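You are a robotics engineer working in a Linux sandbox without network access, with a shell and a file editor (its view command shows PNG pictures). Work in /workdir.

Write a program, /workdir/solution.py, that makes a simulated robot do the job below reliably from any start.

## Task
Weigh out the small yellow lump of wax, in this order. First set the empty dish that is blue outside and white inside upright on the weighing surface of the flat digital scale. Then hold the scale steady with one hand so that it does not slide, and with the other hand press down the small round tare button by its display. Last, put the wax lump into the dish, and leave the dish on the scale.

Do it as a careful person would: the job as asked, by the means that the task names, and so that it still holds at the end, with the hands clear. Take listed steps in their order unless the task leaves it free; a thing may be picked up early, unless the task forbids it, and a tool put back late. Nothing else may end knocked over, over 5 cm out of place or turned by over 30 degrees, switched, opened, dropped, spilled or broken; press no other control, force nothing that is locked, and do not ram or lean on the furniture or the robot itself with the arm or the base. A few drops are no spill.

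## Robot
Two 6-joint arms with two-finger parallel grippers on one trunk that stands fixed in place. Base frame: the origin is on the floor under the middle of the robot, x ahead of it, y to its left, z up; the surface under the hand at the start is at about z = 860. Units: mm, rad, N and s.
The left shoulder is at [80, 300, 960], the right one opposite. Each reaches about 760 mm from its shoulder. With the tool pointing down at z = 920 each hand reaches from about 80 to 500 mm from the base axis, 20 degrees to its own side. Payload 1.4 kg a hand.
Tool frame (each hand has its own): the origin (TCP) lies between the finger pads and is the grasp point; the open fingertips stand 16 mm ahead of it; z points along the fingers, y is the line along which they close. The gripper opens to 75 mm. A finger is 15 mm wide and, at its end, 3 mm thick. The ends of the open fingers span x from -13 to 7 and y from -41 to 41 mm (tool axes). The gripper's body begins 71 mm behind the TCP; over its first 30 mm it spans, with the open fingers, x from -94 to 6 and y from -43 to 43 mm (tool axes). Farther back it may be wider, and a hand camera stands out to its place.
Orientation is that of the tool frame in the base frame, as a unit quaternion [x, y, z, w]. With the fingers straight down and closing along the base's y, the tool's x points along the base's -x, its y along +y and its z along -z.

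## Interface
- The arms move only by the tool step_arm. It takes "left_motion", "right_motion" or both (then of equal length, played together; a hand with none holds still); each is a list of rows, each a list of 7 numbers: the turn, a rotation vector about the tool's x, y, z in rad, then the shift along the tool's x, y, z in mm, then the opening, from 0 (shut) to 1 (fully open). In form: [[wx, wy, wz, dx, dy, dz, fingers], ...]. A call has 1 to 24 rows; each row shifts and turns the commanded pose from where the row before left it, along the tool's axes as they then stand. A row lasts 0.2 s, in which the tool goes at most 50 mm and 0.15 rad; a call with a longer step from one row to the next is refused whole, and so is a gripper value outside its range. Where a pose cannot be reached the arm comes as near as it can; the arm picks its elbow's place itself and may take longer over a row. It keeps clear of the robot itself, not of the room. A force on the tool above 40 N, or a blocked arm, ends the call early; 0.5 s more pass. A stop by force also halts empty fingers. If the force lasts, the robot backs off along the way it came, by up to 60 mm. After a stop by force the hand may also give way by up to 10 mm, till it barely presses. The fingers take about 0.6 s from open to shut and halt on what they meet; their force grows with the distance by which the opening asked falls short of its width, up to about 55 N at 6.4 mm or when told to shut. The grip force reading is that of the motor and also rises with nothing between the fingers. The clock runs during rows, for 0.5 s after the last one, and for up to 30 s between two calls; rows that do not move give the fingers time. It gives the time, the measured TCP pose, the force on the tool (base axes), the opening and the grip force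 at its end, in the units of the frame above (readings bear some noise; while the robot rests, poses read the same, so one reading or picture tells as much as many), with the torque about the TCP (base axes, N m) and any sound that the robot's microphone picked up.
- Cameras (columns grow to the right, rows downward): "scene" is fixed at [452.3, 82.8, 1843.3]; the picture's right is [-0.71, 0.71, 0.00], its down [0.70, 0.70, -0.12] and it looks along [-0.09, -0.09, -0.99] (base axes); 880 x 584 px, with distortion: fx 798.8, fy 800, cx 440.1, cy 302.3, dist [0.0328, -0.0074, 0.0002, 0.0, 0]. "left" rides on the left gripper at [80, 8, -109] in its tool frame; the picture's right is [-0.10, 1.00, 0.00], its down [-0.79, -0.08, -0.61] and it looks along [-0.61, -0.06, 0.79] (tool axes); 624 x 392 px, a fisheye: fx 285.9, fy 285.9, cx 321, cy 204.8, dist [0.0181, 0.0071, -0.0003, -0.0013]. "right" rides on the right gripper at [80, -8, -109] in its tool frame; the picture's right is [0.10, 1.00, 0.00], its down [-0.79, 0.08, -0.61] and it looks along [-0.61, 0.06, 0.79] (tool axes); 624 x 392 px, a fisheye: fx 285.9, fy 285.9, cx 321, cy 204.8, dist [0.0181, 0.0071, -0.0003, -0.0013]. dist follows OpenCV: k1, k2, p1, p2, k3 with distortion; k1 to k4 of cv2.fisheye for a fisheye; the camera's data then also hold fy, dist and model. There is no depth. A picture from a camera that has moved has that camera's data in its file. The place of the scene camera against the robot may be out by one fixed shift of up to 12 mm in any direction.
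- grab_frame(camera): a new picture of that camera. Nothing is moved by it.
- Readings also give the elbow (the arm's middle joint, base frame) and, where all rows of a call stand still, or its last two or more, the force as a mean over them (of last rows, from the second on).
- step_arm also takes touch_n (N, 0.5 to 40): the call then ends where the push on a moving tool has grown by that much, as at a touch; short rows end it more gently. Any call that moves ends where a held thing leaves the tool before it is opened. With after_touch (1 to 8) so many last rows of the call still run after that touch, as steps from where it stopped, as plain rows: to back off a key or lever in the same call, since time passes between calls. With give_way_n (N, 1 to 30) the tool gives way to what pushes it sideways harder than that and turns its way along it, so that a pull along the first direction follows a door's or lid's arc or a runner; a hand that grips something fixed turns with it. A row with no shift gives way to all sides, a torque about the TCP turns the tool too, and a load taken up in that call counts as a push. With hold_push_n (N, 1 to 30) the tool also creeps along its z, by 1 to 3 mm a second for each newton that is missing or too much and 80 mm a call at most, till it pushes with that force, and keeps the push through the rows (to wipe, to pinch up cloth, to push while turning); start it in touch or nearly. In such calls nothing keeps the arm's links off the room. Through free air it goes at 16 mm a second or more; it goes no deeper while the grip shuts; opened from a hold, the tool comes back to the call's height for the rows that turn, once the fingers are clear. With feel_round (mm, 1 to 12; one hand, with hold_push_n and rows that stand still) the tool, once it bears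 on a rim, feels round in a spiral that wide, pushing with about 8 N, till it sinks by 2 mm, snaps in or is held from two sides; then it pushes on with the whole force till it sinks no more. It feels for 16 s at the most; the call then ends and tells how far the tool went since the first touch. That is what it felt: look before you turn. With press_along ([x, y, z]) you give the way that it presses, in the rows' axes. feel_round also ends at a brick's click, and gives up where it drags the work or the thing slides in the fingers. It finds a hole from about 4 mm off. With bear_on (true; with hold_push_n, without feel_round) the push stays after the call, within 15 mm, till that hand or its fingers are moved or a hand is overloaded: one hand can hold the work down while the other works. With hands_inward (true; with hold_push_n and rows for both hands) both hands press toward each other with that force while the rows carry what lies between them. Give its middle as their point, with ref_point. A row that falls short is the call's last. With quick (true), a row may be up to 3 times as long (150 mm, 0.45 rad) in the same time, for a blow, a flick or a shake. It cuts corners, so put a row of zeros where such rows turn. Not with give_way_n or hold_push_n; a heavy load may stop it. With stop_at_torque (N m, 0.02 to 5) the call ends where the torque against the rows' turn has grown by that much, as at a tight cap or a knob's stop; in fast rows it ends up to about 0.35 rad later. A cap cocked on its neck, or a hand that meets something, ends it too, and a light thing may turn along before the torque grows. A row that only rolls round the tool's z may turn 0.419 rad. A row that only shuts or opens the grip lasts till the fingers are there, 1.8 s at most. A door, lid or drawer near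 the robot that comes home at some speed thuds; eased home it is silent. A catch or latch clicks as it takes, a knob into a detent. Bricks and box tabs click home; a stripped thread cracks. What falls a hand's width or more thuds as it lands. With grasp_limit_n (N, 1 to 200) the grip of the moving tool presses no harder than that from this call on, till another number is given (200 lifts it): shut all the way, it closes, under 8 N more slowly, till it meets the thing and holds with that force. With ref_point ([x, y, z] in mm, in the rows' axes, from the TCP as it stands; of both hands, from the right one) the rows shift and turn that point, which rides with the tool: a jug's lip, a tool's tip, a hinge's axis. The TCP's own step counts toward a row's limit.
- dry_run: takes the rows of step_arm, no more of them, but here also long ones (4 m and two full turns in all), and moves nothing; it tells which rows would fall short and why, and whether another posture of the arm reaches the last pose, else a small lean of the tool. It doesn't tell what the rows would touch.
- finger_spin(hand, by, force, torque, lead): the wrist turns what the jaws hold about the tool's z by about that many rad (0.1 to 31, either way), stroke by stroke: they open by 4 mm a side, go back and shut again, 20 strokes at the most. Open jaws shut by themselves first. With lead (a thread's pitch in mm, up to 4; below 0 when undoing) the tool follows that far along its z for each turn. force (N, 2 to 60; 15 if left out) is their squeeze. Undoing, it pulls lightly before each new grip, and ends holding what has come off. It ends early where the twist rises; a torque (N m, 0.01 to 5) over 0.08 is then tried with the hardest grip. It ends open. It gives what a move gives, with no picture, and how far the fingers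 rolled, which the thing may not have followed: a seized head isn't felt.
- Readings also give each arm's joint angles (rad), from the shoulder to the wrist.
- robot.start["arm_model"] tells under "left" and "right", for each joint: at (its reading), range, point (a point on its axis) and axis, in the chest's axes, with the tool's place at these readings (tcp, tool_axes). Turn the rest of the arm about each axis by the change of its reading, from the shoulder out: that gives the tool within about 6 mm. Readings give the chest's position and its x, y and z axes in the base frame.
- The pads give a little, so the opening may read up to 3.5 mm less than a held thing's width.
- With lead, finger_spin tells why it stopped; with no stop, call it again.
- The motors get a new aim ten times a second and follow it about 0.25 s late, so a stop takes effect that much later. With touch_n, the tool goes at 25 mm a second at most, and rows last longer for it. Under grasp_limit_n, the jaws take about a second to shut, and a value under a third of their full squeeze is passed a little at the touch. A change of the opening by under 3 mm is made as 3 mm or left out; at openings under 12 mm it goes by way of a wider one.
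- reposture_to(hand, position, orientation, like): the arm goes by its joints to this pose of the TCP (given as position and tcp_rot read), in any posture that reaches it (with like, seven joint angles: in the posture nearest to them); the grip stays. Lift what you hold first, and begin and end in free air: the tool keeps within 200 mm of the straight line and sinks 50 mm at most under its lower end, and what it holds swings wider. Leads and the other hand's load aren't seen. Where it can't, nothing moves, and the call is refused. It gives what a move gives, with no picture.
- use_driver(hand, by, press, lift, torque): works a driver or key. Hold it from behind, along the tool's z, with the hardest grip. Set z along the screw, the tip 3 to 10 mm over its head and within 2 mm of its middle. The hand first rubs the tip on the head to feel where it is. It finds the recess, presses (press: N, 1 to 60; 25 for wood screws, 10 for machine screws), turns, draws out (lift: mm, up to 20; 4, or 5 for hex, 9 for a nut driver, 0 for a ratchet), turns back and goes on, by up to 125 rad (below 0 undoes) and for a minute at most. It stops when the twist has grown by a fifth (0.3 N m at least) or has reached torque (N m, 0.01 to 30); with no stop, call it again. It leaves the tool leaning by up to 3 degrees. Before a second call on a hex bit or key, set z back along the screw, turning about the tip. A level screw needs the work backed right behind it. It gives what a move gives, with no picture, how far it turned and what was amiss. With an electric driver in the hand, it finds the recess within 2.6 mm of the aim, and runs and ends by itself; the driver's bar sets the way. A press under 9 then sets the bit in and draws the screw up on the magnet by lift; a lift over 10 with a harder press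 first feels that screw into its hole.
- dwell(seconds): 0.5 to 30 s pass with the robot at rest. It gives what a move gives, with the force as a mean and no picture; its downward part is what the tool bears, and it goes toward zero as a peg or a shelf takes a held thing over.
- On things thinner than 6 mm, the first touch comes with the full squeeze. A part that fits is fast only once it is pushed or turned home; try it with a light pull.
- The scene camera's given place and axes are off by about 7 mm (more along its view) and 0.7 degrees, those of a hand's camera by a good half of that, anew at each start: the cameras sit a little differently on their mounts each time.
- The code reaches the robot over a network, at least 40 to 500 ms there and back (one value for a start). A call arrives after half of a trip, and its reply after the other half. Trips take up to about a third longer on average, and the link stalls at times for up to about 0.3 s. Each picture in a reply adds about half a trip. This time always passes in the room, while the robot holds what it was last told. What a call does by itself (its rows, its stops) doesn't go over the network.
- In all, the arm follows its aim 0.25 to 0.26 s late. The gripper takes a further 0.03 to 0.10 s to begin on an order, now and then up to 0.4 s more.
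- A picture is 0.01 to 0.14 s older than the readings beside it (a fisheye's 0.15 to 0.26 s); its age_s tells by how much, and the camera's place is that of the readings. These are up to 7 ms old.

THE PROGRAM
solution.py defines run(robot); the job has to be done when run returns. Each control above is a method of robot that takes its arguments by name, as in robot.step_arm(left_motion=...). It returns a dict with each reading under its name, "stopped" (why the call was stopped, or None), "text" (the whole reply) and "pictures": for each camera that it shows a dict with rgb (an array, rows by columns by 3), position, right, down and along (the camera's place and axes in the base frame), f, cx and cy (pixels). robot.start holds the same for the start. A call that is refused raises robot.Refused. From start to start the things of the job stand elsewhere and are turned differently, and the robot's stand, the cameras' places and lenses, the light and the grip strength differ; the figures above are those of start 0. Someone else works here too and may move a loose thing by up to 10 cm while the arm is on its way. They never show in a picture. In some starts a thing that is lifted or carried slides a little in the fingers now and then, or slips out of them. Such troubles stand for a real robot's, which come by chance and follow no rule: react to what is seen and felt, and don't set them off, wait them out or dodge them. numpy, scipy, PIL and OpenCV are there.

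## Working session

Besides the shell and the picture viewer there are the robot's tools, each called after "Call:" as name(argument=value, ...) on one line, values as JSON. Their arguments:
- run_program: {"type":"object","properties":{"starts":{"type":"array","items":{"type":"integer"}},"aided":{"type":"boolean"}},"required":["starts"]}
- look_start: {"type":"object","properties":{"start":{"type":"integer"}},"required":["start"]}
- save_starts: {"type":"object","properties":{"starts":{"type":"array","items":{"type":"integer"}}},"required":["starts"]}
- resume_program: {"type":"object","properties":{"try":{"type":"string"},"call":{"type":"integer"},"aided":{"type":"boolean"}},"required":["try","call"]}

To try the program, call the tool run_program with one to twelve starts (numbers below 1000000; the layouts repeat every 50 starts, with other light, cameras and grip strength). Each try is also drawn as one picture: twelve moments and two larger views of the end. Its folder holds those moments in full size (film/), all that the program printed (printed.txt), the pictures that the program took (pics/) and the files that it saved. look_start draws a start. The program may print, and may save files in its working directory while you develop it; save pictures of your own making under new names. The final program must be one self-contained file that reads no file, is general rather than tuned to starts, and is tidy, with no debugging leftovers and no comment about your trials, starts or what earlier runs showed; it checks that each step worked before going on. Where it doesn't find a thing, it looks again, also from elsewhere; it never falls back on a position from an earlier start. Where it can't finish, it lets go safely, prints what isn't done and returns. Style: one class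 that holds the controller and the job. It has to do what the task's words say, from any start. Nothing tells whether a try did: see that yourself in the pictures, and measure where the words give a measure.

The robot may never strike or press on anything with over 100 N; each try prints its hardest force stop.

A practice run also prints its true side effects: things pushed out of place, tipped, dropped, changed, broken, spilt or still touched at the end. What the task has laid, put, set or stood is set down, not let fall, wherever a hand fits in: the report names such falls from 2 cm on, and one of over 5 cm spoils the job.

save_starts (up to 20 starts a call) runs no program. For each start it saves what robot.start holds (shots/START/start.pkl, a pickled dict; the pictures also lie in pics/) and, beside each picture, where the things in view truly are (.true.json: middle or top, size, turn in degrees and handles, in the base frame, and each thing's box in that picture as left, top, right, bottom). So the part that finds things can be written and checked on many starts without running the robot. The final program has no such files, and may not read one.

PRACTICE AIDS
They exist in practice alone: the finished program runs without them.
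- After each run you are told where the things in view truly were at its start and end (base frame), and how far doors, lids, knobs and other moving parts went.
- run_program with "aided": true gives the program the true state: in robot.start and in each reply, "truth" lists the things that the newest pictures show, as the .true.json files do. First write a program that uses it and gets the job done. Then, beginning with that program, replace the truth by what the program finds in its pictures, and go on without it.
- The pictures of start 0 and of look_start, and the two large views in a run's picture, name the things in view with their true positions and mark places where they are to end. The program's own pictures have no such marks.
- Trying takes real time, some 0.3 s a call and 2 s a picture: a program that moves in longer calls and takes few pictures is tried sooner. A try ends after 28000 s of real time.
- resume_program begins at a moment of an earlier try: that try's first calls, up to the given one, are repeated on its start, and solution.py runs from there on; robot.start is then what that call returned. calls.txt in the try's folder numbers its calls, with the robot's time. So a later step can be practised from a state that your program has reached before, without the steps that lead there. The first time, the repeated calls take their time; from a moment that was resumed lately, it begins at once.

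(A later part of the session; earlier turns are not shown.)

View /workdir/viz/out.png

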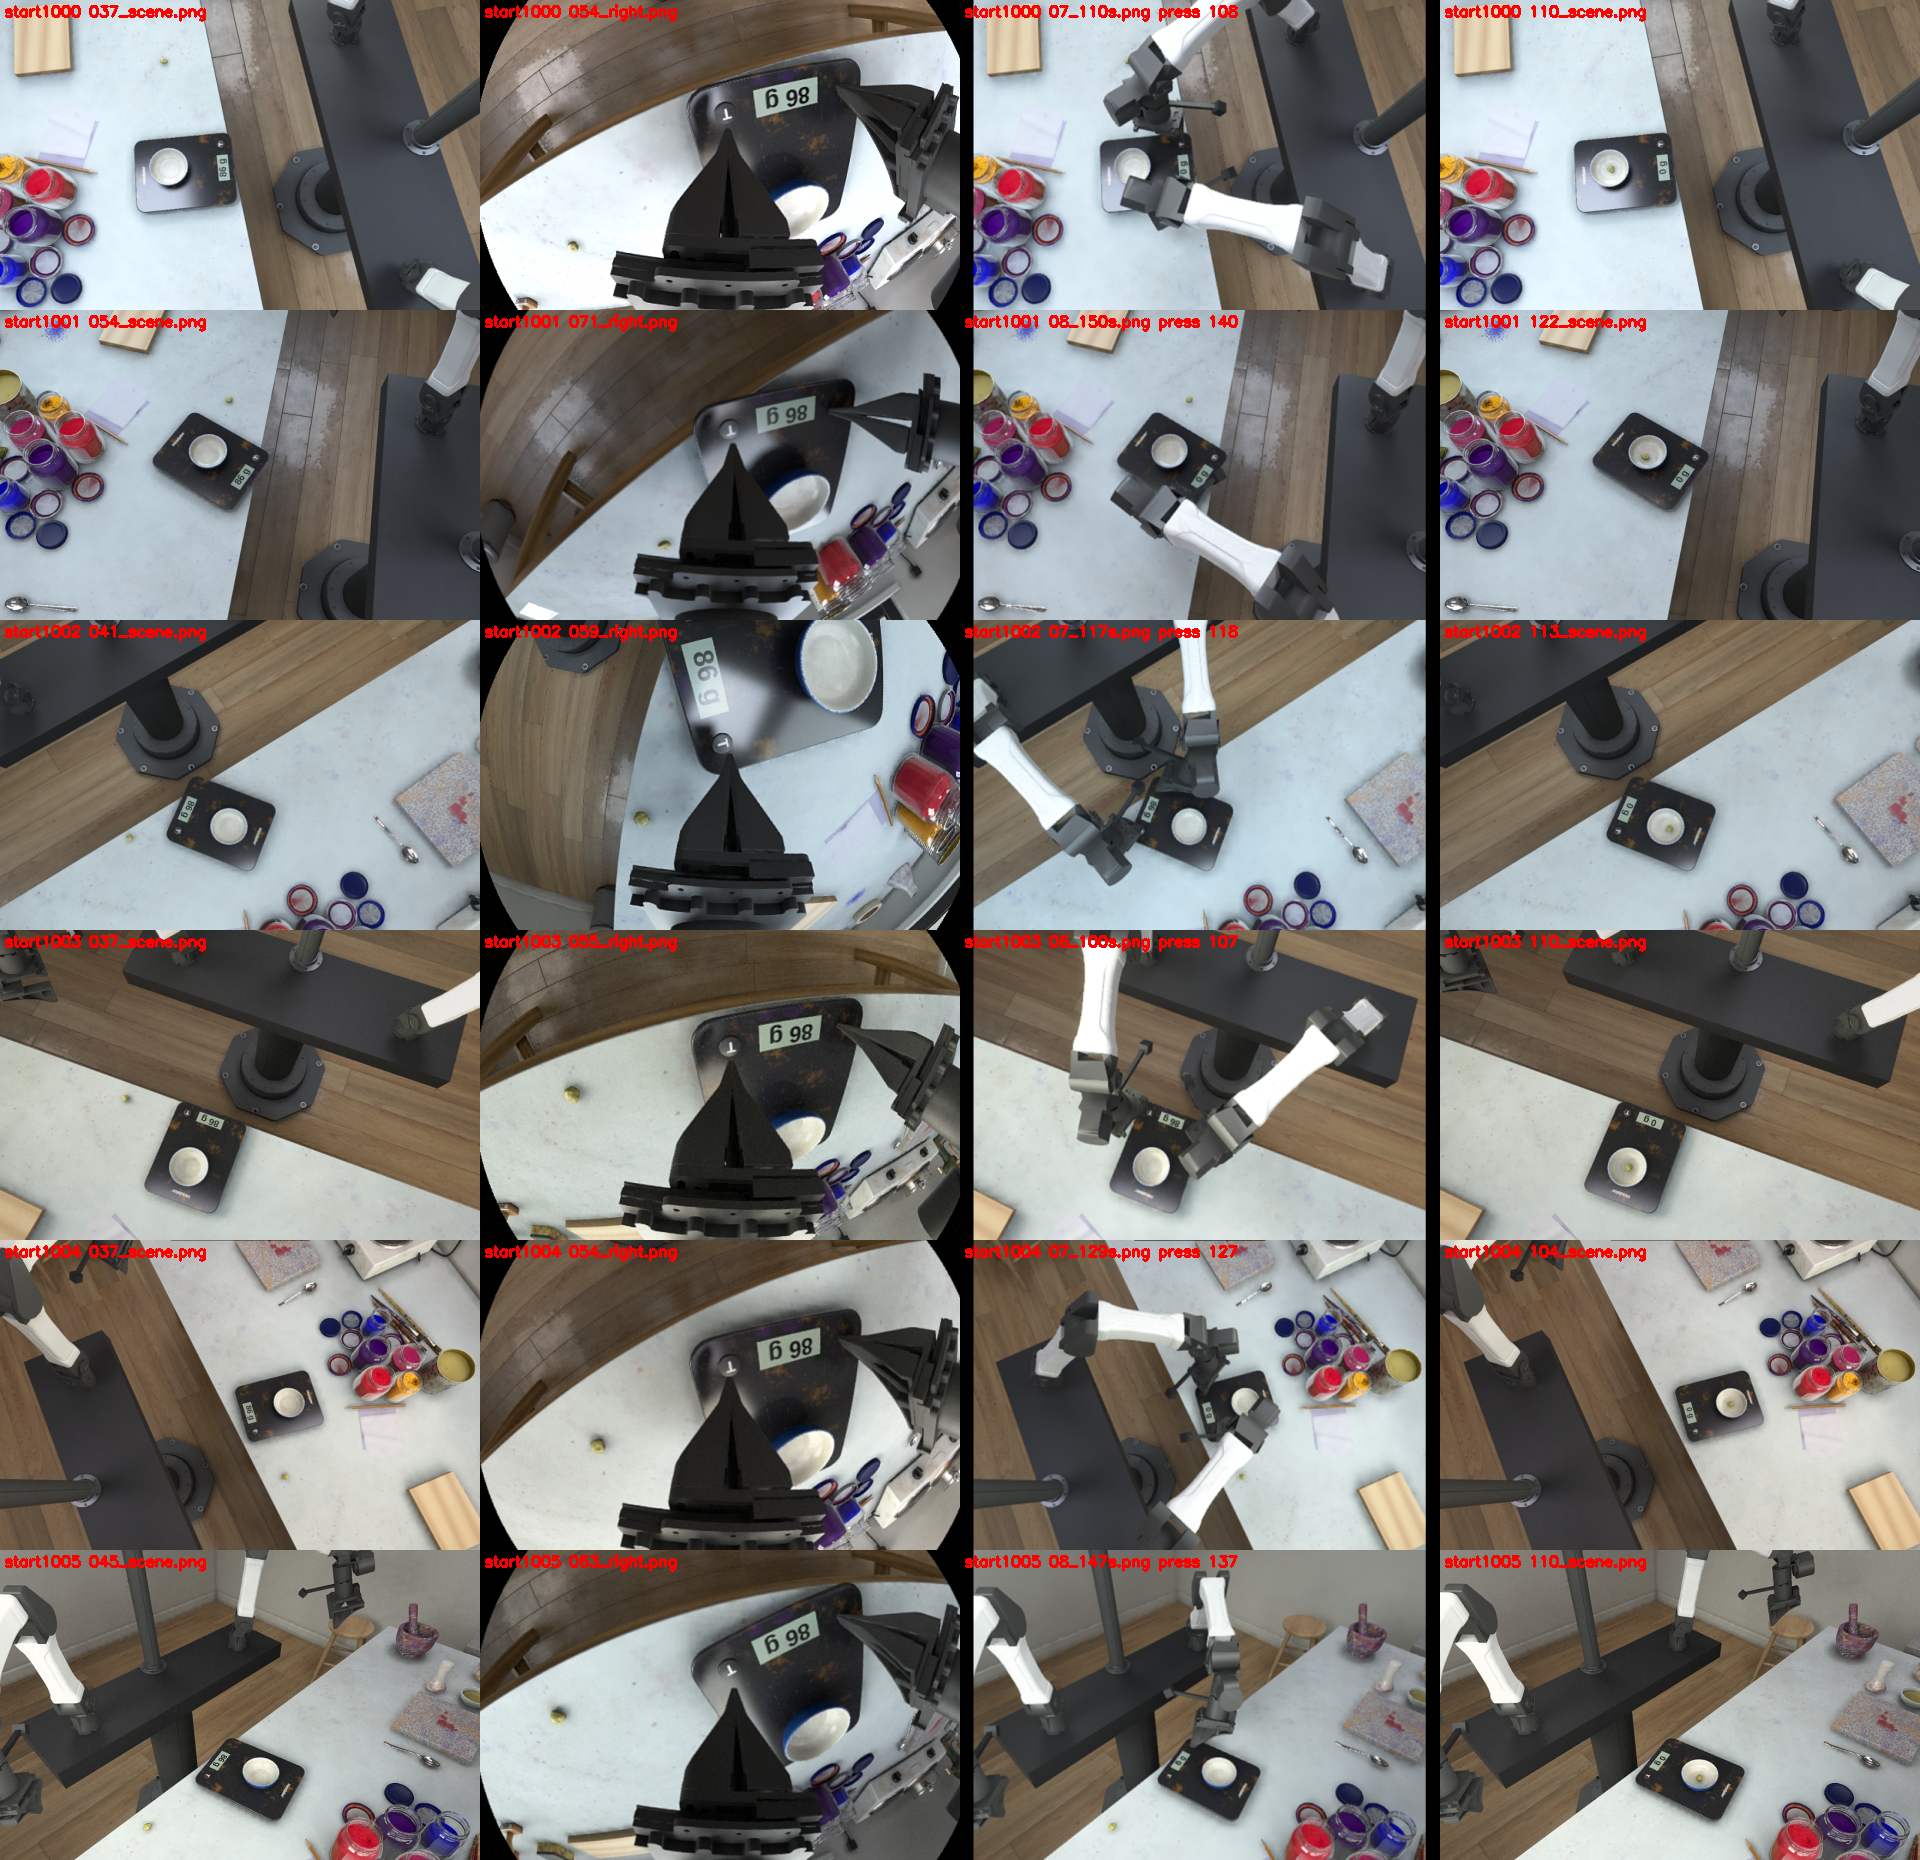

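View /workdir/viz/out2.png

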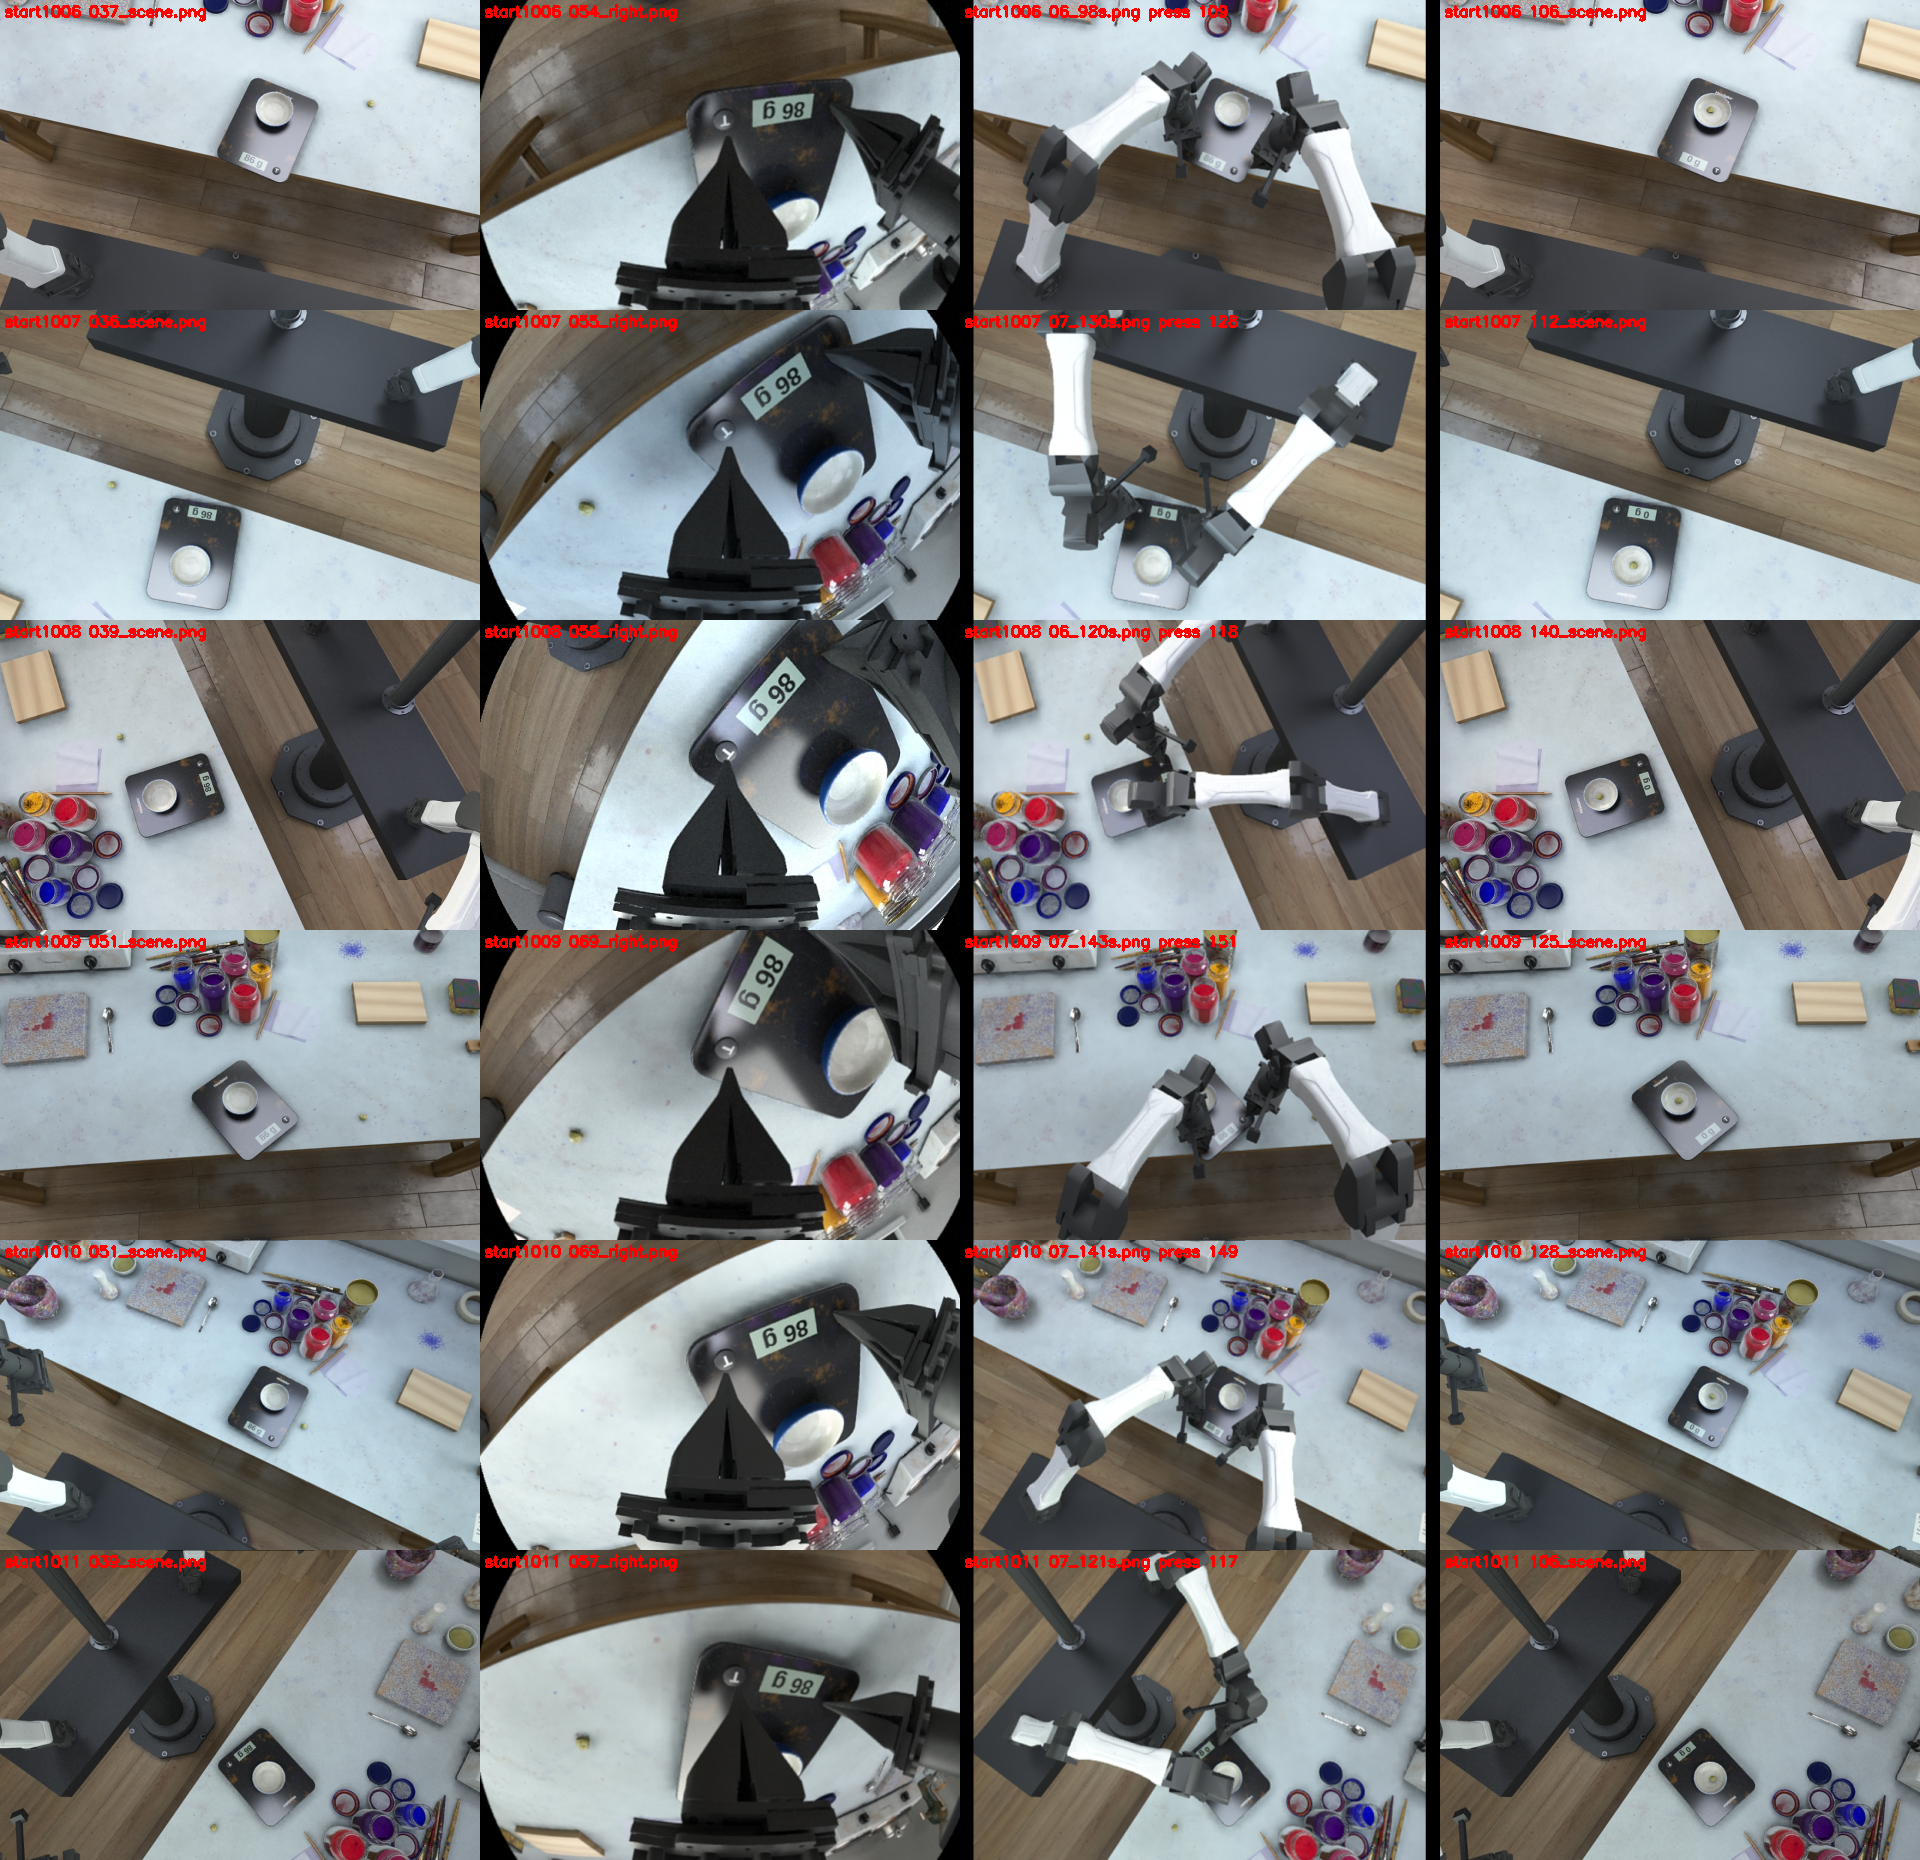

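Call:
run_program(starts=[1012,1013,1014,1015,1016,1017,1018,1019,1020,1021,1022,1023])

```text
start 1012: the program ran to its end; ended at 206 s after 84 calls; force stops 0; side effects: none; picture: runs/048_start1012/film.png
truly, at the start (base frame, mm): weighing dish middle [578.0, 202.0, 875.0], turned 77.0 degrees; pigment scale pan top [550.0, -104.0, 878.0], turned -103.0 degrees; pigment scale middle [532.0, -100.0, 869.0], turned -103.0 degrees; pigment scale tare button middle [436.0, -135.0, 879.0], slid to -0.0 (shut 0.0, open 2.0); wax lump middle [612.0, -271.0, 865.0], turned 152.0 degrees; white tissue middle [747.0, -224.0, 861.0], its own corners [[718.0, -150.0, 861.0], [677.0, -262.0, 860.0], [775.0, -298.0, 860.0], [816.0, -186.0, 862.0]], 100% lying open; lilac tissue middle [749.0, -203.0, 860.0], its own corners [[727.0, -126.0, 860.0], [676.0, -234.0, 860.0], [771.0, -279.0, 860.0], [822.0, -171.0, 860.0]], 100% lying open; pigment spoon middle [750.0, 275.0, 867.0], turned 5.0 degrees; granite grinding slab middle [765.0, 435.0, 870.0], turned -87.0 degrees; pencil middle [771.0, -142.0, 863.0], turned 157.0 degrees; birch painting panel middle [780.0, -470.0, 869.0], turned -94.0 degrees; porcelain muller middle [685.0, 610.0, 911.0], turned -90.0 degrees; navy jar lid middle [784.0, 131.0, 865.0], turned -90.0 degrees; batch stamp middle [630.0, -670.0, 899.0], turned -90.0 degrees; recipe card middle [480.0, -730.0, 860.0], its own corners [[438.0, -669.0, 860.0], [447.0, -796.0, 860.0], [522.0, -791.0, 860.0], [513.0, -664.0, 860.0]], 100% lying open; red pigment jar middle [782.0, -83.0, 917.0], turned -90.0 degrees
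truly, at the end (base frame, mm): weighing dish middle [565.0, -113.0, 893.0], turned 43.0 degrees; pigment scale pan top [550.0, -104.0, 878.0], turned -103.0 degrees; pigment scale middle [532.0, -100.0, 869.0], turned -103.0 degrees; pigment scale tare button middle [436.0, -135.0, 879.0], slid to -0.0 (shut 0.0, open 2.0); wax lump middle [569.0, -110.0, 891.0], turned 179.0 degrees; recipe card middle [480.0, -730.0, 860.0], its own corners [[438.0, -669.0, 860.0], [447.0, -796.0, 860.0], [522.0, -791.0, 860.0], [513.0, -664.0, 860.0]], 100% lying open; batch stamp middle [630.0, -670.0, 899.0], turned -90.0 degrees; porcelain muller middle [685.0, 610.0, 911.0], turned -90.0 degrees; ink pad middle [530.0, -900.0, 868.0], turned -90.0 degrees
truly, parts that move: pigment scale tare button slides from 0 (shut) to 2 (open) mm: -0 at the start, -0 to 2 on the way, -0 at the end
The wax is weighed out.

start 1013: the program ran to its end; ended at 222 s after 89 calls; force stops 0; side effects: none; picture: runs/048_start1013/film.png
truly, at the start (base frame, mm): weighing dish middle [537.0, 252.0, 875.0], turned 177.0 degrees; pigment scale pan top [560.0, -10.0, 878.0], turned -56.0 degrees; pigment scale middle [545.0, -20.0, 869.0], turned -56.0 degrees; pigment scale tare button middle [504.0, -114.0, 879.0], slid to -0.0 (shut 0.0, open 2.0); wax lump middle [584.0, -190.0, 865.0], turned 49.0 degrees; recipe card middle [530.0, -680.0, 860.0], its own corners [[488.0, -619.0, 860.0], [497.0, -746.0, 860.0], [572.0, -741.0, 860.0], [563.0, -614.0, 860.0]], 100% lying open; white tissue middle [797.0, -174.0, 861.0], its own corners [[768.0, -100.0, 861.0], [727.0, -212.0, 860.0], [825.0, -248.0, 860.0], [866.0, -136.0, 862.0]], 100% lying open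; pigment spoon middle [800.0, 325.0, 867.0], turned 5.0 degrees; lilac tissue middle [799.0, -153.0, 860.0], its own corners [[777.0, -76.0, 860.0], [726.0, -184.0, 860.0], [821.0, -229.0, 860.0], [872.0, -121.0, 860.0]], 100% lying open; batch stamp middle [680.0, -620.0, 899.0], turned -90.0 degrees
truly, at the end (base frame, mm): weighing dish middle [567.0, -15.0, 893.0], turned 153.0 degrees; pigment scale pan top [560.0, -10.0, 878.0], turned -56.0 degrees; pigment scale middle [545.0, -20.0, 869.0], turned -56.0 degrees; pigment scale tare button middle [505.0, -114.0, 879.0], slid to -0.0 (shut 0.0, open 2.0); wax lump middle [566.0, -19.0, 891.0], turned 56.0 degrees; recipe card middle [530.0, -680.0, 860.0], its own corners [[488.0, -619.0, 860.0], [497.0, -746.0, 860.0], [572.0, -741.0, 860.0], [563.0, -614.0, 860.0]], 100% lying open; batch stamp middle [680.0, -620.0, 899.0], turned -90.0 degrees; pestle middle [557.0, 829.0, 954.0], turned -34.0 degrees; mortar middle [586.0, 810.0, 905.0], turned -60.0 degrees; ink pad middle [580.0, -850.0, 868.0], turned -90.0 degrees
truly, parts that move: pigment scale tare button slides from 0 (shut) to 2 (open) mm: -0 at the start, -0 to 2 on the way, -0 at the end
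The wax is weighed out.

start 1014: the program ran to its end; ended at 193 s after 82 calls; force stops 0; side effects: none; picture: runs/048_start1014/film.png
truly, at the start (base frame, mm): weighing dish middle [500.0, 236.0, 875.0], turned 126.0 degrees; pigment scale pan top [549.0, -42.0, 878.0], turned -77.0 degrees; pigment scale middle [531.0, -46.0, 869.0], turned -77.0 degrees; pigment scale tare button middle [459.0, -119.0, 879.0], slid to -0.0 (shut 0.0, open 2.0); wax lump middle [413.0, -210.0, 865.0], turned 1.0 degrees; white tissue middle [747.0, -224.0, 861.0], its own corners [[718.0, -150.0, 861.0], [677.0, -262.0, 860.0], [775.0, -298.0, 860.0], [816.0, -186.0, 862.0]], 100% lying open; lilac tissue middle [749.0, -203.0, 860.0], its own corners [[727.0, -126.0, 860.0], [676.0, -234.0, 860.0], [771.0, -279.0, 860.0], [822.0, -171.0, 860.0]], 100% lying open; pigment spoon middle [750.0, 275.0, 867.0], turned 5.0 degrees; granite grinding slab middle [765.0, 435.0, 870.0], turned -87.0 degrees; pencil middle [771.0, -142.0, 863.0], turned 157.0 degrees; birch painting panel middle [780.0, -470.0, 869.0], turned -94.0 degrees; porcelain muller middle [685.0, 610.0, 911.0], turned -90.0 degrees; navy jar lid middle [784.0, 131.0, 865.0], turned -90.0 degrees; batch stamp middle [630.0, -670.0, 899.0], turned -90.0 degrees; recipe card middle [480.0, -730.0, 860.0], its own corners [[438.0, -669.0, 860.0], [447.0, -796.0, 860.0], [522.0, -791.0, 860.0], [513.0, -664.0, 860.0]], 100% lying open; red pigment jar middle [782.0, -83.0, 917.0], turned -90.0 degrees
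truly, at the end (base frame, mm): weighing dish middle [566.0, -45.0, 893.0], turned 106.0 degrees; pigment scale pan top [549.0, -42.0, 878.0], turned -77.0 degrees; pigment scale middle [531.0, -46.0, 869.0], turned -77.0 degrees; pigment scale tare button middle [460.0, -119.0, 879.0], slid to -0.0 (shut 0.0, open 2.0); wax lump middle [569.0, -41.0, 891.0], turned 8.0 degrees; recipe card middle [480.0, -730.0, 860.0], its own corners [[438.0, -669.0, 860.0], [447.0, -796.0, 860.0], [522.0, -791.0, 860.0], [513.0, -664.0, 860.0]], 100% lying open; batch stamp middle [630.0, -670.0, 899.0], turned -90.0 degrees; porcelain muller middle [685.0, 610.0, 911.0], turned -90.0 degrees
truly, parts that move: pigment scale tare button slides from 0 (shut) to 2 (open) mm: -0 at the start, -0 to 2 on the way, -0 at the end
The wax is weighed out.

start 1015: the program ran to its end; ended at 188 s after 82 calls; force stops 0; side effects: none; picture: runs/048_start1015/film.png
truly, at the start (base frame, mm): weighing dish middle [641.0, 167.0, 875.0], turned -143.0 degrees; pigment scale pan top [606.0, -73.0, 878.0], turned -64.0 degrees; pigment scale middle [590.0, -81.0, 869.0], turned -64.0 degrees; pigment scale tare button middle [537.0, -169.0, 879.0], slid to -0.0 (shut 0.0, open 2.0); wax lump middle [640.0, -247.0, 865.0], turned -164.0 degrees; white tissue middle [797.0, -224.0, 861.0], its own corners [[768.0, -150.0, 861.0], [727.0, -262.0, 860.0], [825.0, -298.0, 860.0], [866.0, -186.0, 862.0]], 100% lying open; lilac tissue middle [799.0, -203.0, 860.0], its own corners [[777.0, -126.0, 860.0], [726.0, -234.0, 860.0], [821.0, -279.0, 860.0], [872.0, -171.0, 860.0]], 100% lying open; pigment spoon middle [800.0, 275.0, 867.0], turned 5.0 degrees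; granite grinding slab middle [815.0, 435.0, 870.0], turned -87.0 degrees; recipe card middle [530.0, -730.0, 860.0], its own corners [[488.0, -669.0, 860.0], [497.0, -796.0, 860.0], [572.0, -791.0, 860.0], [563.0, -664.0, 860.0]], 100% lying open
truly, at the end (base frame, mm): weighing dish middle [604.0, -71.0, 893.0], turned -166.0 degrees; pigment scale pan top [606.0, -73.0, 878.0], turned -63.0 degrees; pigment scale middle [590.0, -81.0, 869.0], turned -63.0 degrees; pigment scale tare button middle [538.0, -169.0, 879.0], slid to -0.0 (shut 0.0, open 2.0); wax lump middle [603.0, -69.0, 891.0], turned -141.0 degrees; recipe card middle [530.0, -730.0, 860.0], its own corners [[488.0, -669.0, 860.0], [497.0, -796.0, 860.0], [572.0, -791.0, 860.0], [563.0, -664.0, 860.0]], 100% lying open; batch stamp middle [680.0, -670.0, 899.0], turned -90.0 degrees; porcelain muller middle [735.0, 610.0, 911.0], turned -90.0 degrees
truly, parts that move: pigment scale tare button slides from 0 (shut) to 2 (open) mm: -0 at the start, -0 to 2 on the way, -0 at the end
The wax is weighed out.

start 1016: the program ran to its end; ended at 269 s after 111 calls; force stops 0; side effects: none; picture: runs/048_start1016/film.png
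truly, at the start (base frame, mm): weighing dish middle [505.0, 241.0, 875.0], turned -83.0 degrees; pigment scale pan top [562.0, 10.0, 878.0], turned -93.0 degrees; pigment scale middle [544.0, 11.0, 869.0], turned -93.0 degrees; pigment scale tare button middle [455.0, -39.0, 879.0], slid to -0.0 (shut 0.0, open 2.0); wax lump middle [562.0, -219.0, 865.0], turned -124.0 degrees; white tissue middle [747.0, -174.0, 861.0], its own corners [[718.0, -100.0, 861.0], [677.0, -212.0, 860.0], [775.0, -248.0, 860.0], [816.0, -136.0, 862.0]], 100% lying open; pigment spoon middle [750.0, 325.0, 867.0], turned 5.0 degrees; lilac tissue middle [749.0, -153.0, 860.0], its own corners [[727.0, -76.0, 860.0], [676.0, -184.0, 860.0], [771.0, -229.0, 860.0], [822.0, -121.0, 860.0]], 100% lying open; recipe card middle [480.0, -680.0, 860.0], its own corners [[438.0, -619.0, 860.0], [447.0, -746.0, 860.0], [522.0, -741.0, 860.0], [513.0, -614.0, 860.0]], 100% lying open; batch stamp middle [630.0, -620.0, 899.0], turned -90.0 degrees; birch painting panel middle [780.0, -420.0, 869.0], turned -94.0 degrees; navy jar lid middle [784.0, 181.0, 865.0], turned -90.0 degrees; granite grinding slab middle [765.0, 485.0, 870.0], turned -87.0 degrees; red-stained jar lid middle [747.0, 63.0, 865.0], turned 90.0 degrees; pencil middle [771.0, -92.0, 863.0], turned 157.0 degrees
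truly, at the end (base frame, mm): weighing dish middle [572.0, -3.0, 893.0], turned -106.0 degrees; pigment scale pan top [562.0, 10.0, 878.0], turned -93.0 degrees; pigment scale middle [544.0, 11.0, 869.0], turned -93.0 degrees; pigment scale tare button middle [455.0, -40.0, 879.0], slid to -0.0 (shut 0.0, open 2.0); wax lump middle [578.0, 2.0, 891.0], turned 124.0 degrees; recipe card middle [480.0, -680.0, 860.0], its own corners [[438.0, -619.0, 860.0], [447.0, -746.0, 860.0], [522.0, -741.0, 860.0], [513.0, -614.0, 860.0]], 100% lying open; mortar middle [536.0, 810.0, 905.0], turned -60.0 degrees; porcelain muller middle [685.0, 660.0, 911.0], turned -90.0 degrees
truly, parts that move: pigment scale tare button slides from 0 (shut) to 2 (open) mm: -0 at the start, -0 to 2 on the way, -0 at the end
Trouble: the right hand was stopped (stopped in row 9 (right hand): the held thing left the tool; the commanded pose is now the measured one).
The wax is weighed out.

start 1017: the program ran to its end; ended at 227 s after 87 calls; force stops 0; side effects: none; picture: runs/048_start1017/film.png
truly, at the start (base frame, mm): weighing dish middle [592.0, 281.0, 875.0], turned 156.0 degrees; pigment scale pan top [584.0, -36.0, 878.0], turned -83.0 degrees; pigment scale middle [566.0, -38.0, 869.0], turned -83.0 degrees; pigment scale tare button middle [488.0, -104.0, 879.0], slid to -0.0 (shut 0.0, open 2.0); wax lump middle [524.0, -306.0, 865.0], turned 138.0 degrees; recipe card middle [530.0, -680.0, 860.0], its own corners [[488.0, -619.0, 860.0], [497.0, -746.0, 860.0], [572.0, -741.0, 860.0], [563.0, -614.0, 860.0]], 100% lying open; white tissue middle [797.0, -174.0, 861.0], its own corners [[768.0, -100.0, 861.0], [727.0, -212.0, 860.0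], [825.0, -248.0, 860.0], [866.0, -136.0, 862.0]], 100% lying open; pigment spoon middle [800.0, 325.0, 867.0], turned 5.0 degrees; lilac tissue middle [799.0, -153.0, 860.0], its own corners [[777.0, -76.0, 860.0], [726.0, -184.0, 860.0], [821.0, -229.0, 860.0], [872.0, -121.0, 860.0]], 100% lying open; batch stamp middle [680.0, -620.0, 899.0], turned -90.0 degrees
truly, at the end (base frame, mm): weighing dish middle [596.0, -40.0, 893.0], turned 132.0 degrees; pigment scale pan top [584.0, -36.0, 878.0], turned -83.0 degrees; pigment scale middle [566.0, -38.0, 869.0], turned -83.0 degrees; pigment scale tare button middle [488.0, -104.0, 879.0], slid to -0.0 (shut 0.0, open 2.0); wax lump middle [606.0, -30.0, 891.0], turned 83.0 degrees; recipe card middle [530.0, -680.0, 860.0], its own corners [[488.0, -619.0, 860.0], [497.0, -746.0, 860.0], [572.0, -741.0, 860.0], [563.0, -614.0, 860.0]], 100% lying open; batch stamp middle [680.0, -620.0, 899.0], turned -90.0 degrees; ink pad middle [580.0, -850.0, 868.0], turned -90.0 degrees
truly, parts that move: pigment scale tare button slides from 0 (shut) to 2 (open) mm: -0 at the start, -0 to 2 on the way, -0 at the end
The wax is weighed out.

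start 1018: the program ran to its end; ended at 239 s after 104 calls; force stops 0; side effects: none; picture: runs/048_start1018/film.png
truly, at the start (base frame, mm): weighing dish middle [557.0, 140.0, 875.0], turned 44.0 degrees; pigment scale pan top [498.0, -184.0, 878.0], turned -85.0 degrees; pigment scale middle [480.0, -186.0, 869.0], turned -85.0 degrees; pigment scale tare button middle [399.0, -248.0, 879.0], slid to -0.0 (shut 0.0, open 2.0); wax lump middle [599.0, -404.0, 865.0], turned 155.0 degrees; granite grinding slab middle [765.0, 385.0, 870.0], turned -87.0 degrees; pigment spoon middle [750.0, 225.0, 867.0], turned 5.0 degrees; porcelain muller middle [685.0, 560.0, 911.0], turned -90.0 degrees; mortar middle [536.0, 710.0, 905.0], turned -60.0 degrees; white tissue middle [747.0, -274.0, 861.0], its own corners [[718.0, -200.0, 861.0], [677.0, -312.0, 860.0], [775.0, -348.0, 860.0], [816.0, -236.0, 862.0]], 100% lying open; lilac tissue middle [749.0, -253.0, 860.0], its own corners [[727.0, -176.0, 860.0], [676.0, -284.0, 860.0], [771.0, -329.0, 860.0], [822.0, -221.0, 860.0]], 100% lying open; navy jar lid middle [784.0, 81.0, 865.0], turned -90.0 degrees
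truly, at the end (base frame, mm): weighing dish middle [504.0, -178.0, 893.0], turned -3.0 degrees; pigment scale pan top [498.0, -185.0, 878.0], turned -85.0 degrees; pigment scale middle [480.0, -186.0, 869.0], turned -85.0 degrees; pigment scale tare button middle [399.0, -248.0, 879.0], slid to -0.0 (shut 0.0, open 2.0); wax lump middle [508.0, -178.0, 891.0], turned -77.0 degrees; mortar middle [536.0, 710.0, 905.0], turned -60.0 degrees; recipe card middle [480.0, -780.0, 860.0], its own corners [[438.0, -719.0, 860.0], [447.0, -846.0, 860.0], [522.0, -841.0, 860.0], [513.0, -714.0, 860.0]], 100% lying open; porcelain muller middle [685.0, 560.0, 911.0], turned -90.0 degrees; batch stamp middle [630.0, -720.0, 899.0], turned -90.0 degrees
truly, parts that move: pigment scale tare button slides from 0 (shut) to 2 (open) mm: -0 at the start, -0 to 2 on the way, -0 at the end
Trouble: the left hand was stopped (stopped in row 8 (left hand): the held thing left the tool; the commanded pose is now the measured one).
The wax is weighed out.

start 1019: the program ran to its end; ended at 317 s after 120 calls; force stops 0; side effects: none; picture: runs/048_start1019/film.png
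truly, at the start (base frame, mm): weighing dish middle [417.0, 44.0, 875.0], turned 32.0 degrees; pigment scale pan top [459.0, -164.0, 878.0], turned -87.0 degrees; pigment scale middle [441.0, -165.0, 869.0], turned -87.0 degrees; pigment scale tare button middle [358.0, -224.0, 879.0], slid to -0.0 (shut 0.0, open 2.0); wax lump middle [583.0, -185.0, 865.0], turned -53.0 degrees; white tissue middle [697.0, -274.0, 861.0], its own corners [[668.0, -200.0, 861.0], [627.0, -312.0, 860.0], [725.0, -348.0, 860.0], [766.0, -236.0, 862.0]], 100% lying open; lilac tissue middle [699.0, -253.0, 860.0], its own corners [[677.0, -176.0, 860.0], [626.0, -284.0, 860.0], [721.0, -329.0, 860.0], [772.0, -221.0, 860.0]], 100% lying open; granite grinding slab middle [715.0, 385.0, 870.0], turned -87.0 degrees; pigment spoon middle [700.0, 225.0, 867.0], turned 5.0 degrees; pencil middle [721.0, -192.0, 863.0], turned 157.0 degrees; porcelain muller middle [635.0, 560.0, 911.0], turned -90.0 degrees; red pigment jar middle [732.0, -133.0, 917.0], turned -90.0 degrees; red-stained jar lid middle [697.0, -37.0, 865.0], turned 90.0 degrees; birch painting panel middle [730.0, -520.0, 869.0], turned -94.0 degrees; navy jar lid middle [734.0, 81.0, 865.0], turned -90.0 degrees; ochre pigment jar middle [794.0, -178.0, 918.0], turned -90.0 degrees
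truly, at the end (base frame, mm): weighing dish middle [459.0, -161.0, 893.0], turned 7.0 degrees; pigment scale pan top [459.0, -164.0, 878.0], turned -87.0 degrees; pigment scale middle [441.0, -165.0, 869.0], turned -87.0 degrees; pigment scale tare button middle [358.0, -224.0, 879.0], slid to -0.0 (shut 0.0, open 2.0); wax lump middle [553.0, -180.0, 865.0], turned -166.0 degrees; pestle middle [457.0, 729.0, 954.0], turned -34.0 degrees; mortar middle [486.0, 710.0, 905.0], turned -60.0 degrees; recipe card middle [430.0, -780.0, 860.0], its own corners [[388.0, -719.0, 860.0], [397.0, -846.0, 860.0], [472.0, -841.0, 860.0], [463.0, -714.0, 860.0]], 100% lying open; porcelain muller middle [635.0, 560.0, 911.0], turned -90.0 degrees; batch stamp middle [580.0, -720.0, 899.0], turned -90.0 degrees; birch painting panel middle [730.0, -520.0, 869.0], turned -94.0 degrees; granite grinding slab middle [715.0, 385.0, 870.0], turned -87.0 degrees
truly, parts that move: pigment scale tare button slides from 0 (shut) to 2 (open) mm: -0 at the start, -0 to 2 on the way, -0 at the end
Trouble: the right hand missed the wax.
Trouble: the hand cannot see the wax.
Trouble: the hand cannot see the wax.
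Trouble: the hand cannot see the wax.
Trouble: the hand cannot see the wax.
Trouble: the hand cannot see the wax.
Trouble: the hand cannot see the wax.
Trouble: the hand cannot see the wax.
Trouble: the hand cannot see the wax.
Trouble: the hand cannot see the wax.
Not done: put the wax into the dish.

start 1020: the program ran to its end; ended at 195 s after 85 calls; force stops 0; side effects: none; picture: runs/048_start1020/film.png
truly, at the start (base frame, mm): weighing dish middle [722.0, 70.0, 875.0], turned -65.0 degrees; pigment scale pan top [607.0, -110.0, 878.0], turned -92.0 degrees; pigment scale middle [589.0, -109.0, 869.0], turned -92.0 degrees; pigment scale tare button middle [501.0, -161.0, 879.0], slid to -0.0 (shut 0.0, open 2.0); wax lump middle [505.0, -377.0, 865.0], turned 42.0 degrees; white tissue middle [797.0, -274.0, 861.0], its own corners [[768.0, -200.0, 861.0], [727.0, -312.0, 860.0], [825.0, -348.0, 860.0], [866.0, -236.0, 862.0]], 100% lying open; lilac tissue middle [799.0, -253.0, 860.0], its own corners [[777.0, -176.0, 860.0], [726.0, -284.0, 860.0], [821.0, -329.0, 860.0], [872.0, -221.0, 860.0]], 100% lying open; porcelain muller middle [735.0, 560.0, 911.0], turned -90.0 degrees; granite grinding slab middle [815.0, 385.0, 870.0], turned -87.0 degrees; pigment spoon middle [800.0, 225.0, 867.0], turned 5.0 degrees; pencil middle [821.0, -192.0, 863.0], turned 157.0 degrees
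truly, at the end (base frame, mm): weighing dish middle [613.0, -114.0, 893.0], turned -82.0 degrees; pigment scale pan top [607.0, -110.0, 878.0], turned -92.0 degrees; pigment scale middle [589.0, -109.0, 869.0], turned -92.0 degrees; pigment scale tare button middle [501.0, -161.0, 879.0], slid to -0.0 (shut 0.0, open 2.0); wax lump middle [619.0, -110.0, 891.0], turned 13.0 degrees; mortar middle [586.0, 710.0, 905.0], turned -60.0 degrees; recipe card middle [530.0, -780.0, 860.0], its own corners [[488.0, -719.0, 860.0], [497.0, -846.0, 860.0], [572.0, -841.0, 860.0], [563.0, -714.0, 860.0]], 100% lying open; batch stamp middle [680.0, -720.0, 899.0], turned -90.0 degrees; porcelain muller middle [735.0, 560.0, 911.0], turned -90.0 degrees
truly, parts that move: pigment scale tare button slides from 0 (shut) to 2 (open) mm: -0 at the start, -0 to 2 on the way, -0 at the end
The wax is weighed out.

start 1021: the program ran to its end; ended at 340 s after 143 calls; force stops 0; side effects: none; picture: runs/048_start1021/film.png
truly, at the start (base frame, mm): weighing dish middle [654.0, 127.0, 875.0], turned -30.0 degrees; pigment scale pan top [495.0, -53.0, 878.0], turned -83.0 degrees; pigment scale middle [477.0, -55.0, 869.0], turned -83.0 degrees; pigment scale tare button middle [398.0, -120.0, 879.0], slid to -0.0 (shut 0.0, open 2.0); wax lump middle [597.0, -214.0, 865.0], turned 14.0 degrees; white tissue middle [747.0, -224.0, 861.0], its own corners [[718.0, -150.0, 861.0], [677.0, -262.0, 860.0], [775.0, -298.0, 860.0], [816.0, -186.0, 862.0]], 100% lying open; lilac tissue middle [749.0, -203.0, 860.0], its own corners [[727.0, -126.0, 860.0], [676.0, -234.0, 860.0], [771.0, -279.0, 860.0], [822.0, -171.0, 860.0]], 100% lying open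; pigment spoon middle [750.0, 275.0, 867.0], turned 5.0 degrees; granite grinding slab middle [765.0, 435.0, 870.0], turned -87.0 degrees; pencil middle [771.0, -142.0, 863.0], turned 157.0 degrees; birch painting panel middle [780.0, -470.0, 869.0], turned -94.0 degrees; porcelain muller middle [685.0, 610.0, 911.0], turned -90.0 degrees; navy jar lid middle [784.0, 131.0, 865.0], turned -90.0 degrees; batch stamp middle [630.0, -670.0, 899.0], turned -90.0 degrees; recipe card middle [480.0, -730.0, 860.0], its own corners [[438.0, -669.0, 860.0], [447.0, -796.0, 860.0], [522.0, -791.0, 860.0], [513.0, -664.0, 860.0]], 100% lying open; red pigment jar middle [782.0, -83.0, 917.0], turned -90.0 degrees
truly, at the end (base frame, mm): weighing dish middle [500.0, -55.0, 893.0], turned -60.0 degrees; pigment scale pan top [495.0, -53.0, 878.0], turned -83.0 degrees; pigment scale middle [477.0, -55.0, 869.0], turned -83.0 degrees; pigment scale tare button middle [398.0, -120.0, 879.0], slid to -0.0 (shut 0.0, open 2.0); wax lump middle [503.0, -52.0, 891.0], turned -106.0 degrees; recipe card middle [480.0, -730.0, 860.0], its own corners [[438.0, -669.0, 860.0], [447.0, -796.0, 860.0], [522.0, -791.0, 860.0], [513.0, -664.0, 860.0]], 100% lying open; batch stamp middle [630.0, -670.0, 899.0], turned -90.0 degrees; porcelain muller middle [685.0, 610.0, 911.0], turned -90.0 degrees; ink pad middle [530.0, -900.0, 868.0], turned -90.0 degrees
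truly, parts that move: pigment scale tare button slides from 0 (shut) to 2 (open) mm: -0 at the start, -0 to 2 on the way, -0 at the end
Trouble: the right hand was stopped (stopped in row 4 (right hand): the held thing left the tool; the commanded pose is now the measured one).
The wax is weighed out.

start 1022: the program ran to its end; ended at 200 s after 89 calls; force stops 0; side effects: none; picture: runs/048_start1022/film.png
truly, at the start (base frame, mm): weighing dish middle [447.0, 190.0, 875.0], turned -105.0 degrees; pigment scale pan top [473.0, -116.0, 878.0], turned -52.0 degrees; pigment scale middle [459.0, -127.0, 869.0], turned -52.0 degrees; pigment scale tare button middle [425.0, -223.0, 879.0], slid to -0.0 (shut 0.0, open 2.0); wax lump middle [500.0, -407.0, 865.0], turned 118.0 degrees; white tissue middle [697.0, -274.0, 861.0], its own corners [[668.0, -200.0, 861.0], [627.0, -312.0, 860.0], [725.0, -348.0, 860.0], [766.0, -236.0, 862.0]], 100% lying open; lilac tissue middle [699.0, -253.0, 860.0], its own corners [[677.0, -176.0, 860.0], [626.0, -284.0, 860.0], [721.0, -329.0, 860.0], [772.0, -221.0, 860.0]], 100% lying open; granite grinding slab middle [715.0, 385.0, 870.0], turned -87.0 degrees; pigment spoon middle [700.0, 225.0, 867.0], turned 5.0 degrees; pencil middle [721.0, -192.0, 863.0], turned 157.0 degrees; porcelain muller middle [635.0, 560.0, 911.0], turned -90.0 degrees; red pigment jar middle [732.0, -133.0, 917.0], turned -90.0 degrees; birch painting panel middle [730.0, -520.0, 869.0], turned -94.0 degrees; red-stained jar lid middle [697.0, -37.0, 865.0], turned 90.0 degrees; navy jar lid middle [734.0, 81.0, 865.0], turned -90.0 degrees; ochre pigment jar middle [794.0, -178.0, 918.0], turned -90.0 degrees
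truly, at the end (base frame, mm): weighing dish middle [489.0, -124.0, 893.0], turned -138.0 degrees; pigment scale pan top [473.0, -116.0, 878.0], turned -52.0 degrees; pigment scale middle [459.0, -127.0, 869.0], turned -52.0 degrees; pigment scale tare button middle [426.0, -224.0, 879.0], slid to -0.0 (shut 0.0, open 2.0); wax lump middle [492.0, -121.0, 891.0], turned 165.0 degrees; pestle middle [457.0, 729.0, 954.0], turned -34.0 degrees; mortar middle [486.0, 710.0, 905.0], turned -60.0 degrees; recipe card middle [430.0, -780.0, 860.0], its own corners [[388.0, -719.0, 860.0], [397.0, -846.0, 860.0], [472.0, -841.0, 860.0], [463.0, -714.0, 860.0]], 100% lying open; porcelain muller middle [635.0, 560.0, 911.0], turned -90.0 degrees; batch stamp middle [580.0, -720.0, 899.0], turned -90.0 degrees; birch painting panel middle [730.0, -520.0, 869.0], turned -94.0 degrees; granite grinding slab middle [715.0, 385.0, 870.0], turned -87.0 degrees
truly, parts that move: pigment scale tare button slides from 0 (shut) to 2 (open) mm: -0 at the start, -0 to 2 on the way, -0 at the end
The wax is weighed out.

start 1023: the program ran to its end; ended at 206 s after 79 calls; force stops 0; side effects: none; picture: runs/048_start1023/film.png
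truly, at the start (base frame, mm): weighing dish middle [458.0, 284.0, 875.0], turned -162.0 degrees; pigment scale pan top [487.0, -37.0, 878.0], turned -111.0 degrees; pigment scale middle [470.0, -30.0, 869.0], turned -111.0 degrees; pigment scale tare button middle [370.0, -50.0, 879.0], slid to -0.0 (shut 0.0, open 2.0); wax lump middle [435.0, -208.0, 865.0], turned -139.0 degrees; white tissue middle [697.0, -224.0, 861.0], its own corners [[668.0, -150.0, 861.0], [627.0, -262.0, 860.0], [725.0, -298.0, 860.0], [766.0, -186.0, 862.0]], 100% lying open; lilac tissue middle [699.0, -203.0, 860.0], its own corners [[677.0, -126.0, 860.0], [626.0, -234.0, 860.0], [721.0, -279.0, 860.0], [772.0, -171.0, 860.0]], 100% lying open; pencil middle [721.0, -142.0, 863.0], turned 157.0 degrees; birch painting panel middle [730.0, -470.0, 869.0], turned -94.0 degrees; red pigment jar middle [732.0, -83.0, 917.0], turned -90.0 degrees; batch stamp middle [580.0, -670.0, 899.0], turned -90.0 degrees; pigment spoon middle [700.0, 275.0, 867.0], turned 5.0 degrees; granite grinding slab middle [715.0, 435.0, 870.0], turned -87.0 degrees; ochre pigment jar middle [794.0, -128.0, 918.0], turned -90.0 degrees; red-stained jar lid middle [697.0, 13.0, 865.0], turned 90.0 degrees; recipe card middle [430.0, -730.0, 860.0], its own corners [[388.0, -669.0, 860.0], [397.0, -796.0, 860.0], [472.0, -791.0, 860.0], [463.0, -664.0, 860.0]], 100% lying open
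truly, at the end (base frame, mm): weighing dish middle [498.0, -36.0, 893.0], turned 162.0 degrees; pigment scale pan top [487.0, -37.0, 878.0], turned -111.0 degrees; pigment scale middle [470.0, -30.0, 869.0], turned -111.0 degrees; pigment scale tare button middle [370.0, -50.0, 879.0], slid to -0.0 (shut 0.0, open 2.0); wax lump middle [503.0, -32.0, 891.0], turned -128.0 degrees; recipe card middle [430.0, -730.0, 860.0], its own corners [[388.0, -669.0, 860.0], [397.0, -796.0, 860.0], [472.0, -791.0, 860.0], [463.0, -664.0, 860.0]], 100% lying open; pestle middle [457.0, 779.0, 954.0], turned -34.0 degrees; mortar middle [486.0, 760.0, 905.0], turned -60.0 degrees; porcelain muller middle [635.0, 610.0, 911.0], turned -90.0 degrees; granite grinding slab middle [715.0, 435.0, 870.0], turned -87.0 degrees; ink pad middle [480.0, -900.0, 868.0], turned -90.0 degrees; birch painting panel middle [730.0, -470.0, 869.0], turned -94.0 degrees
truly, parts that move: pigment scale tare button slides from 0 (shut) to 2 (open) mm: -0 at the start, -0 to 2 on the way, -0 at the end
The wax is weighed out.
```

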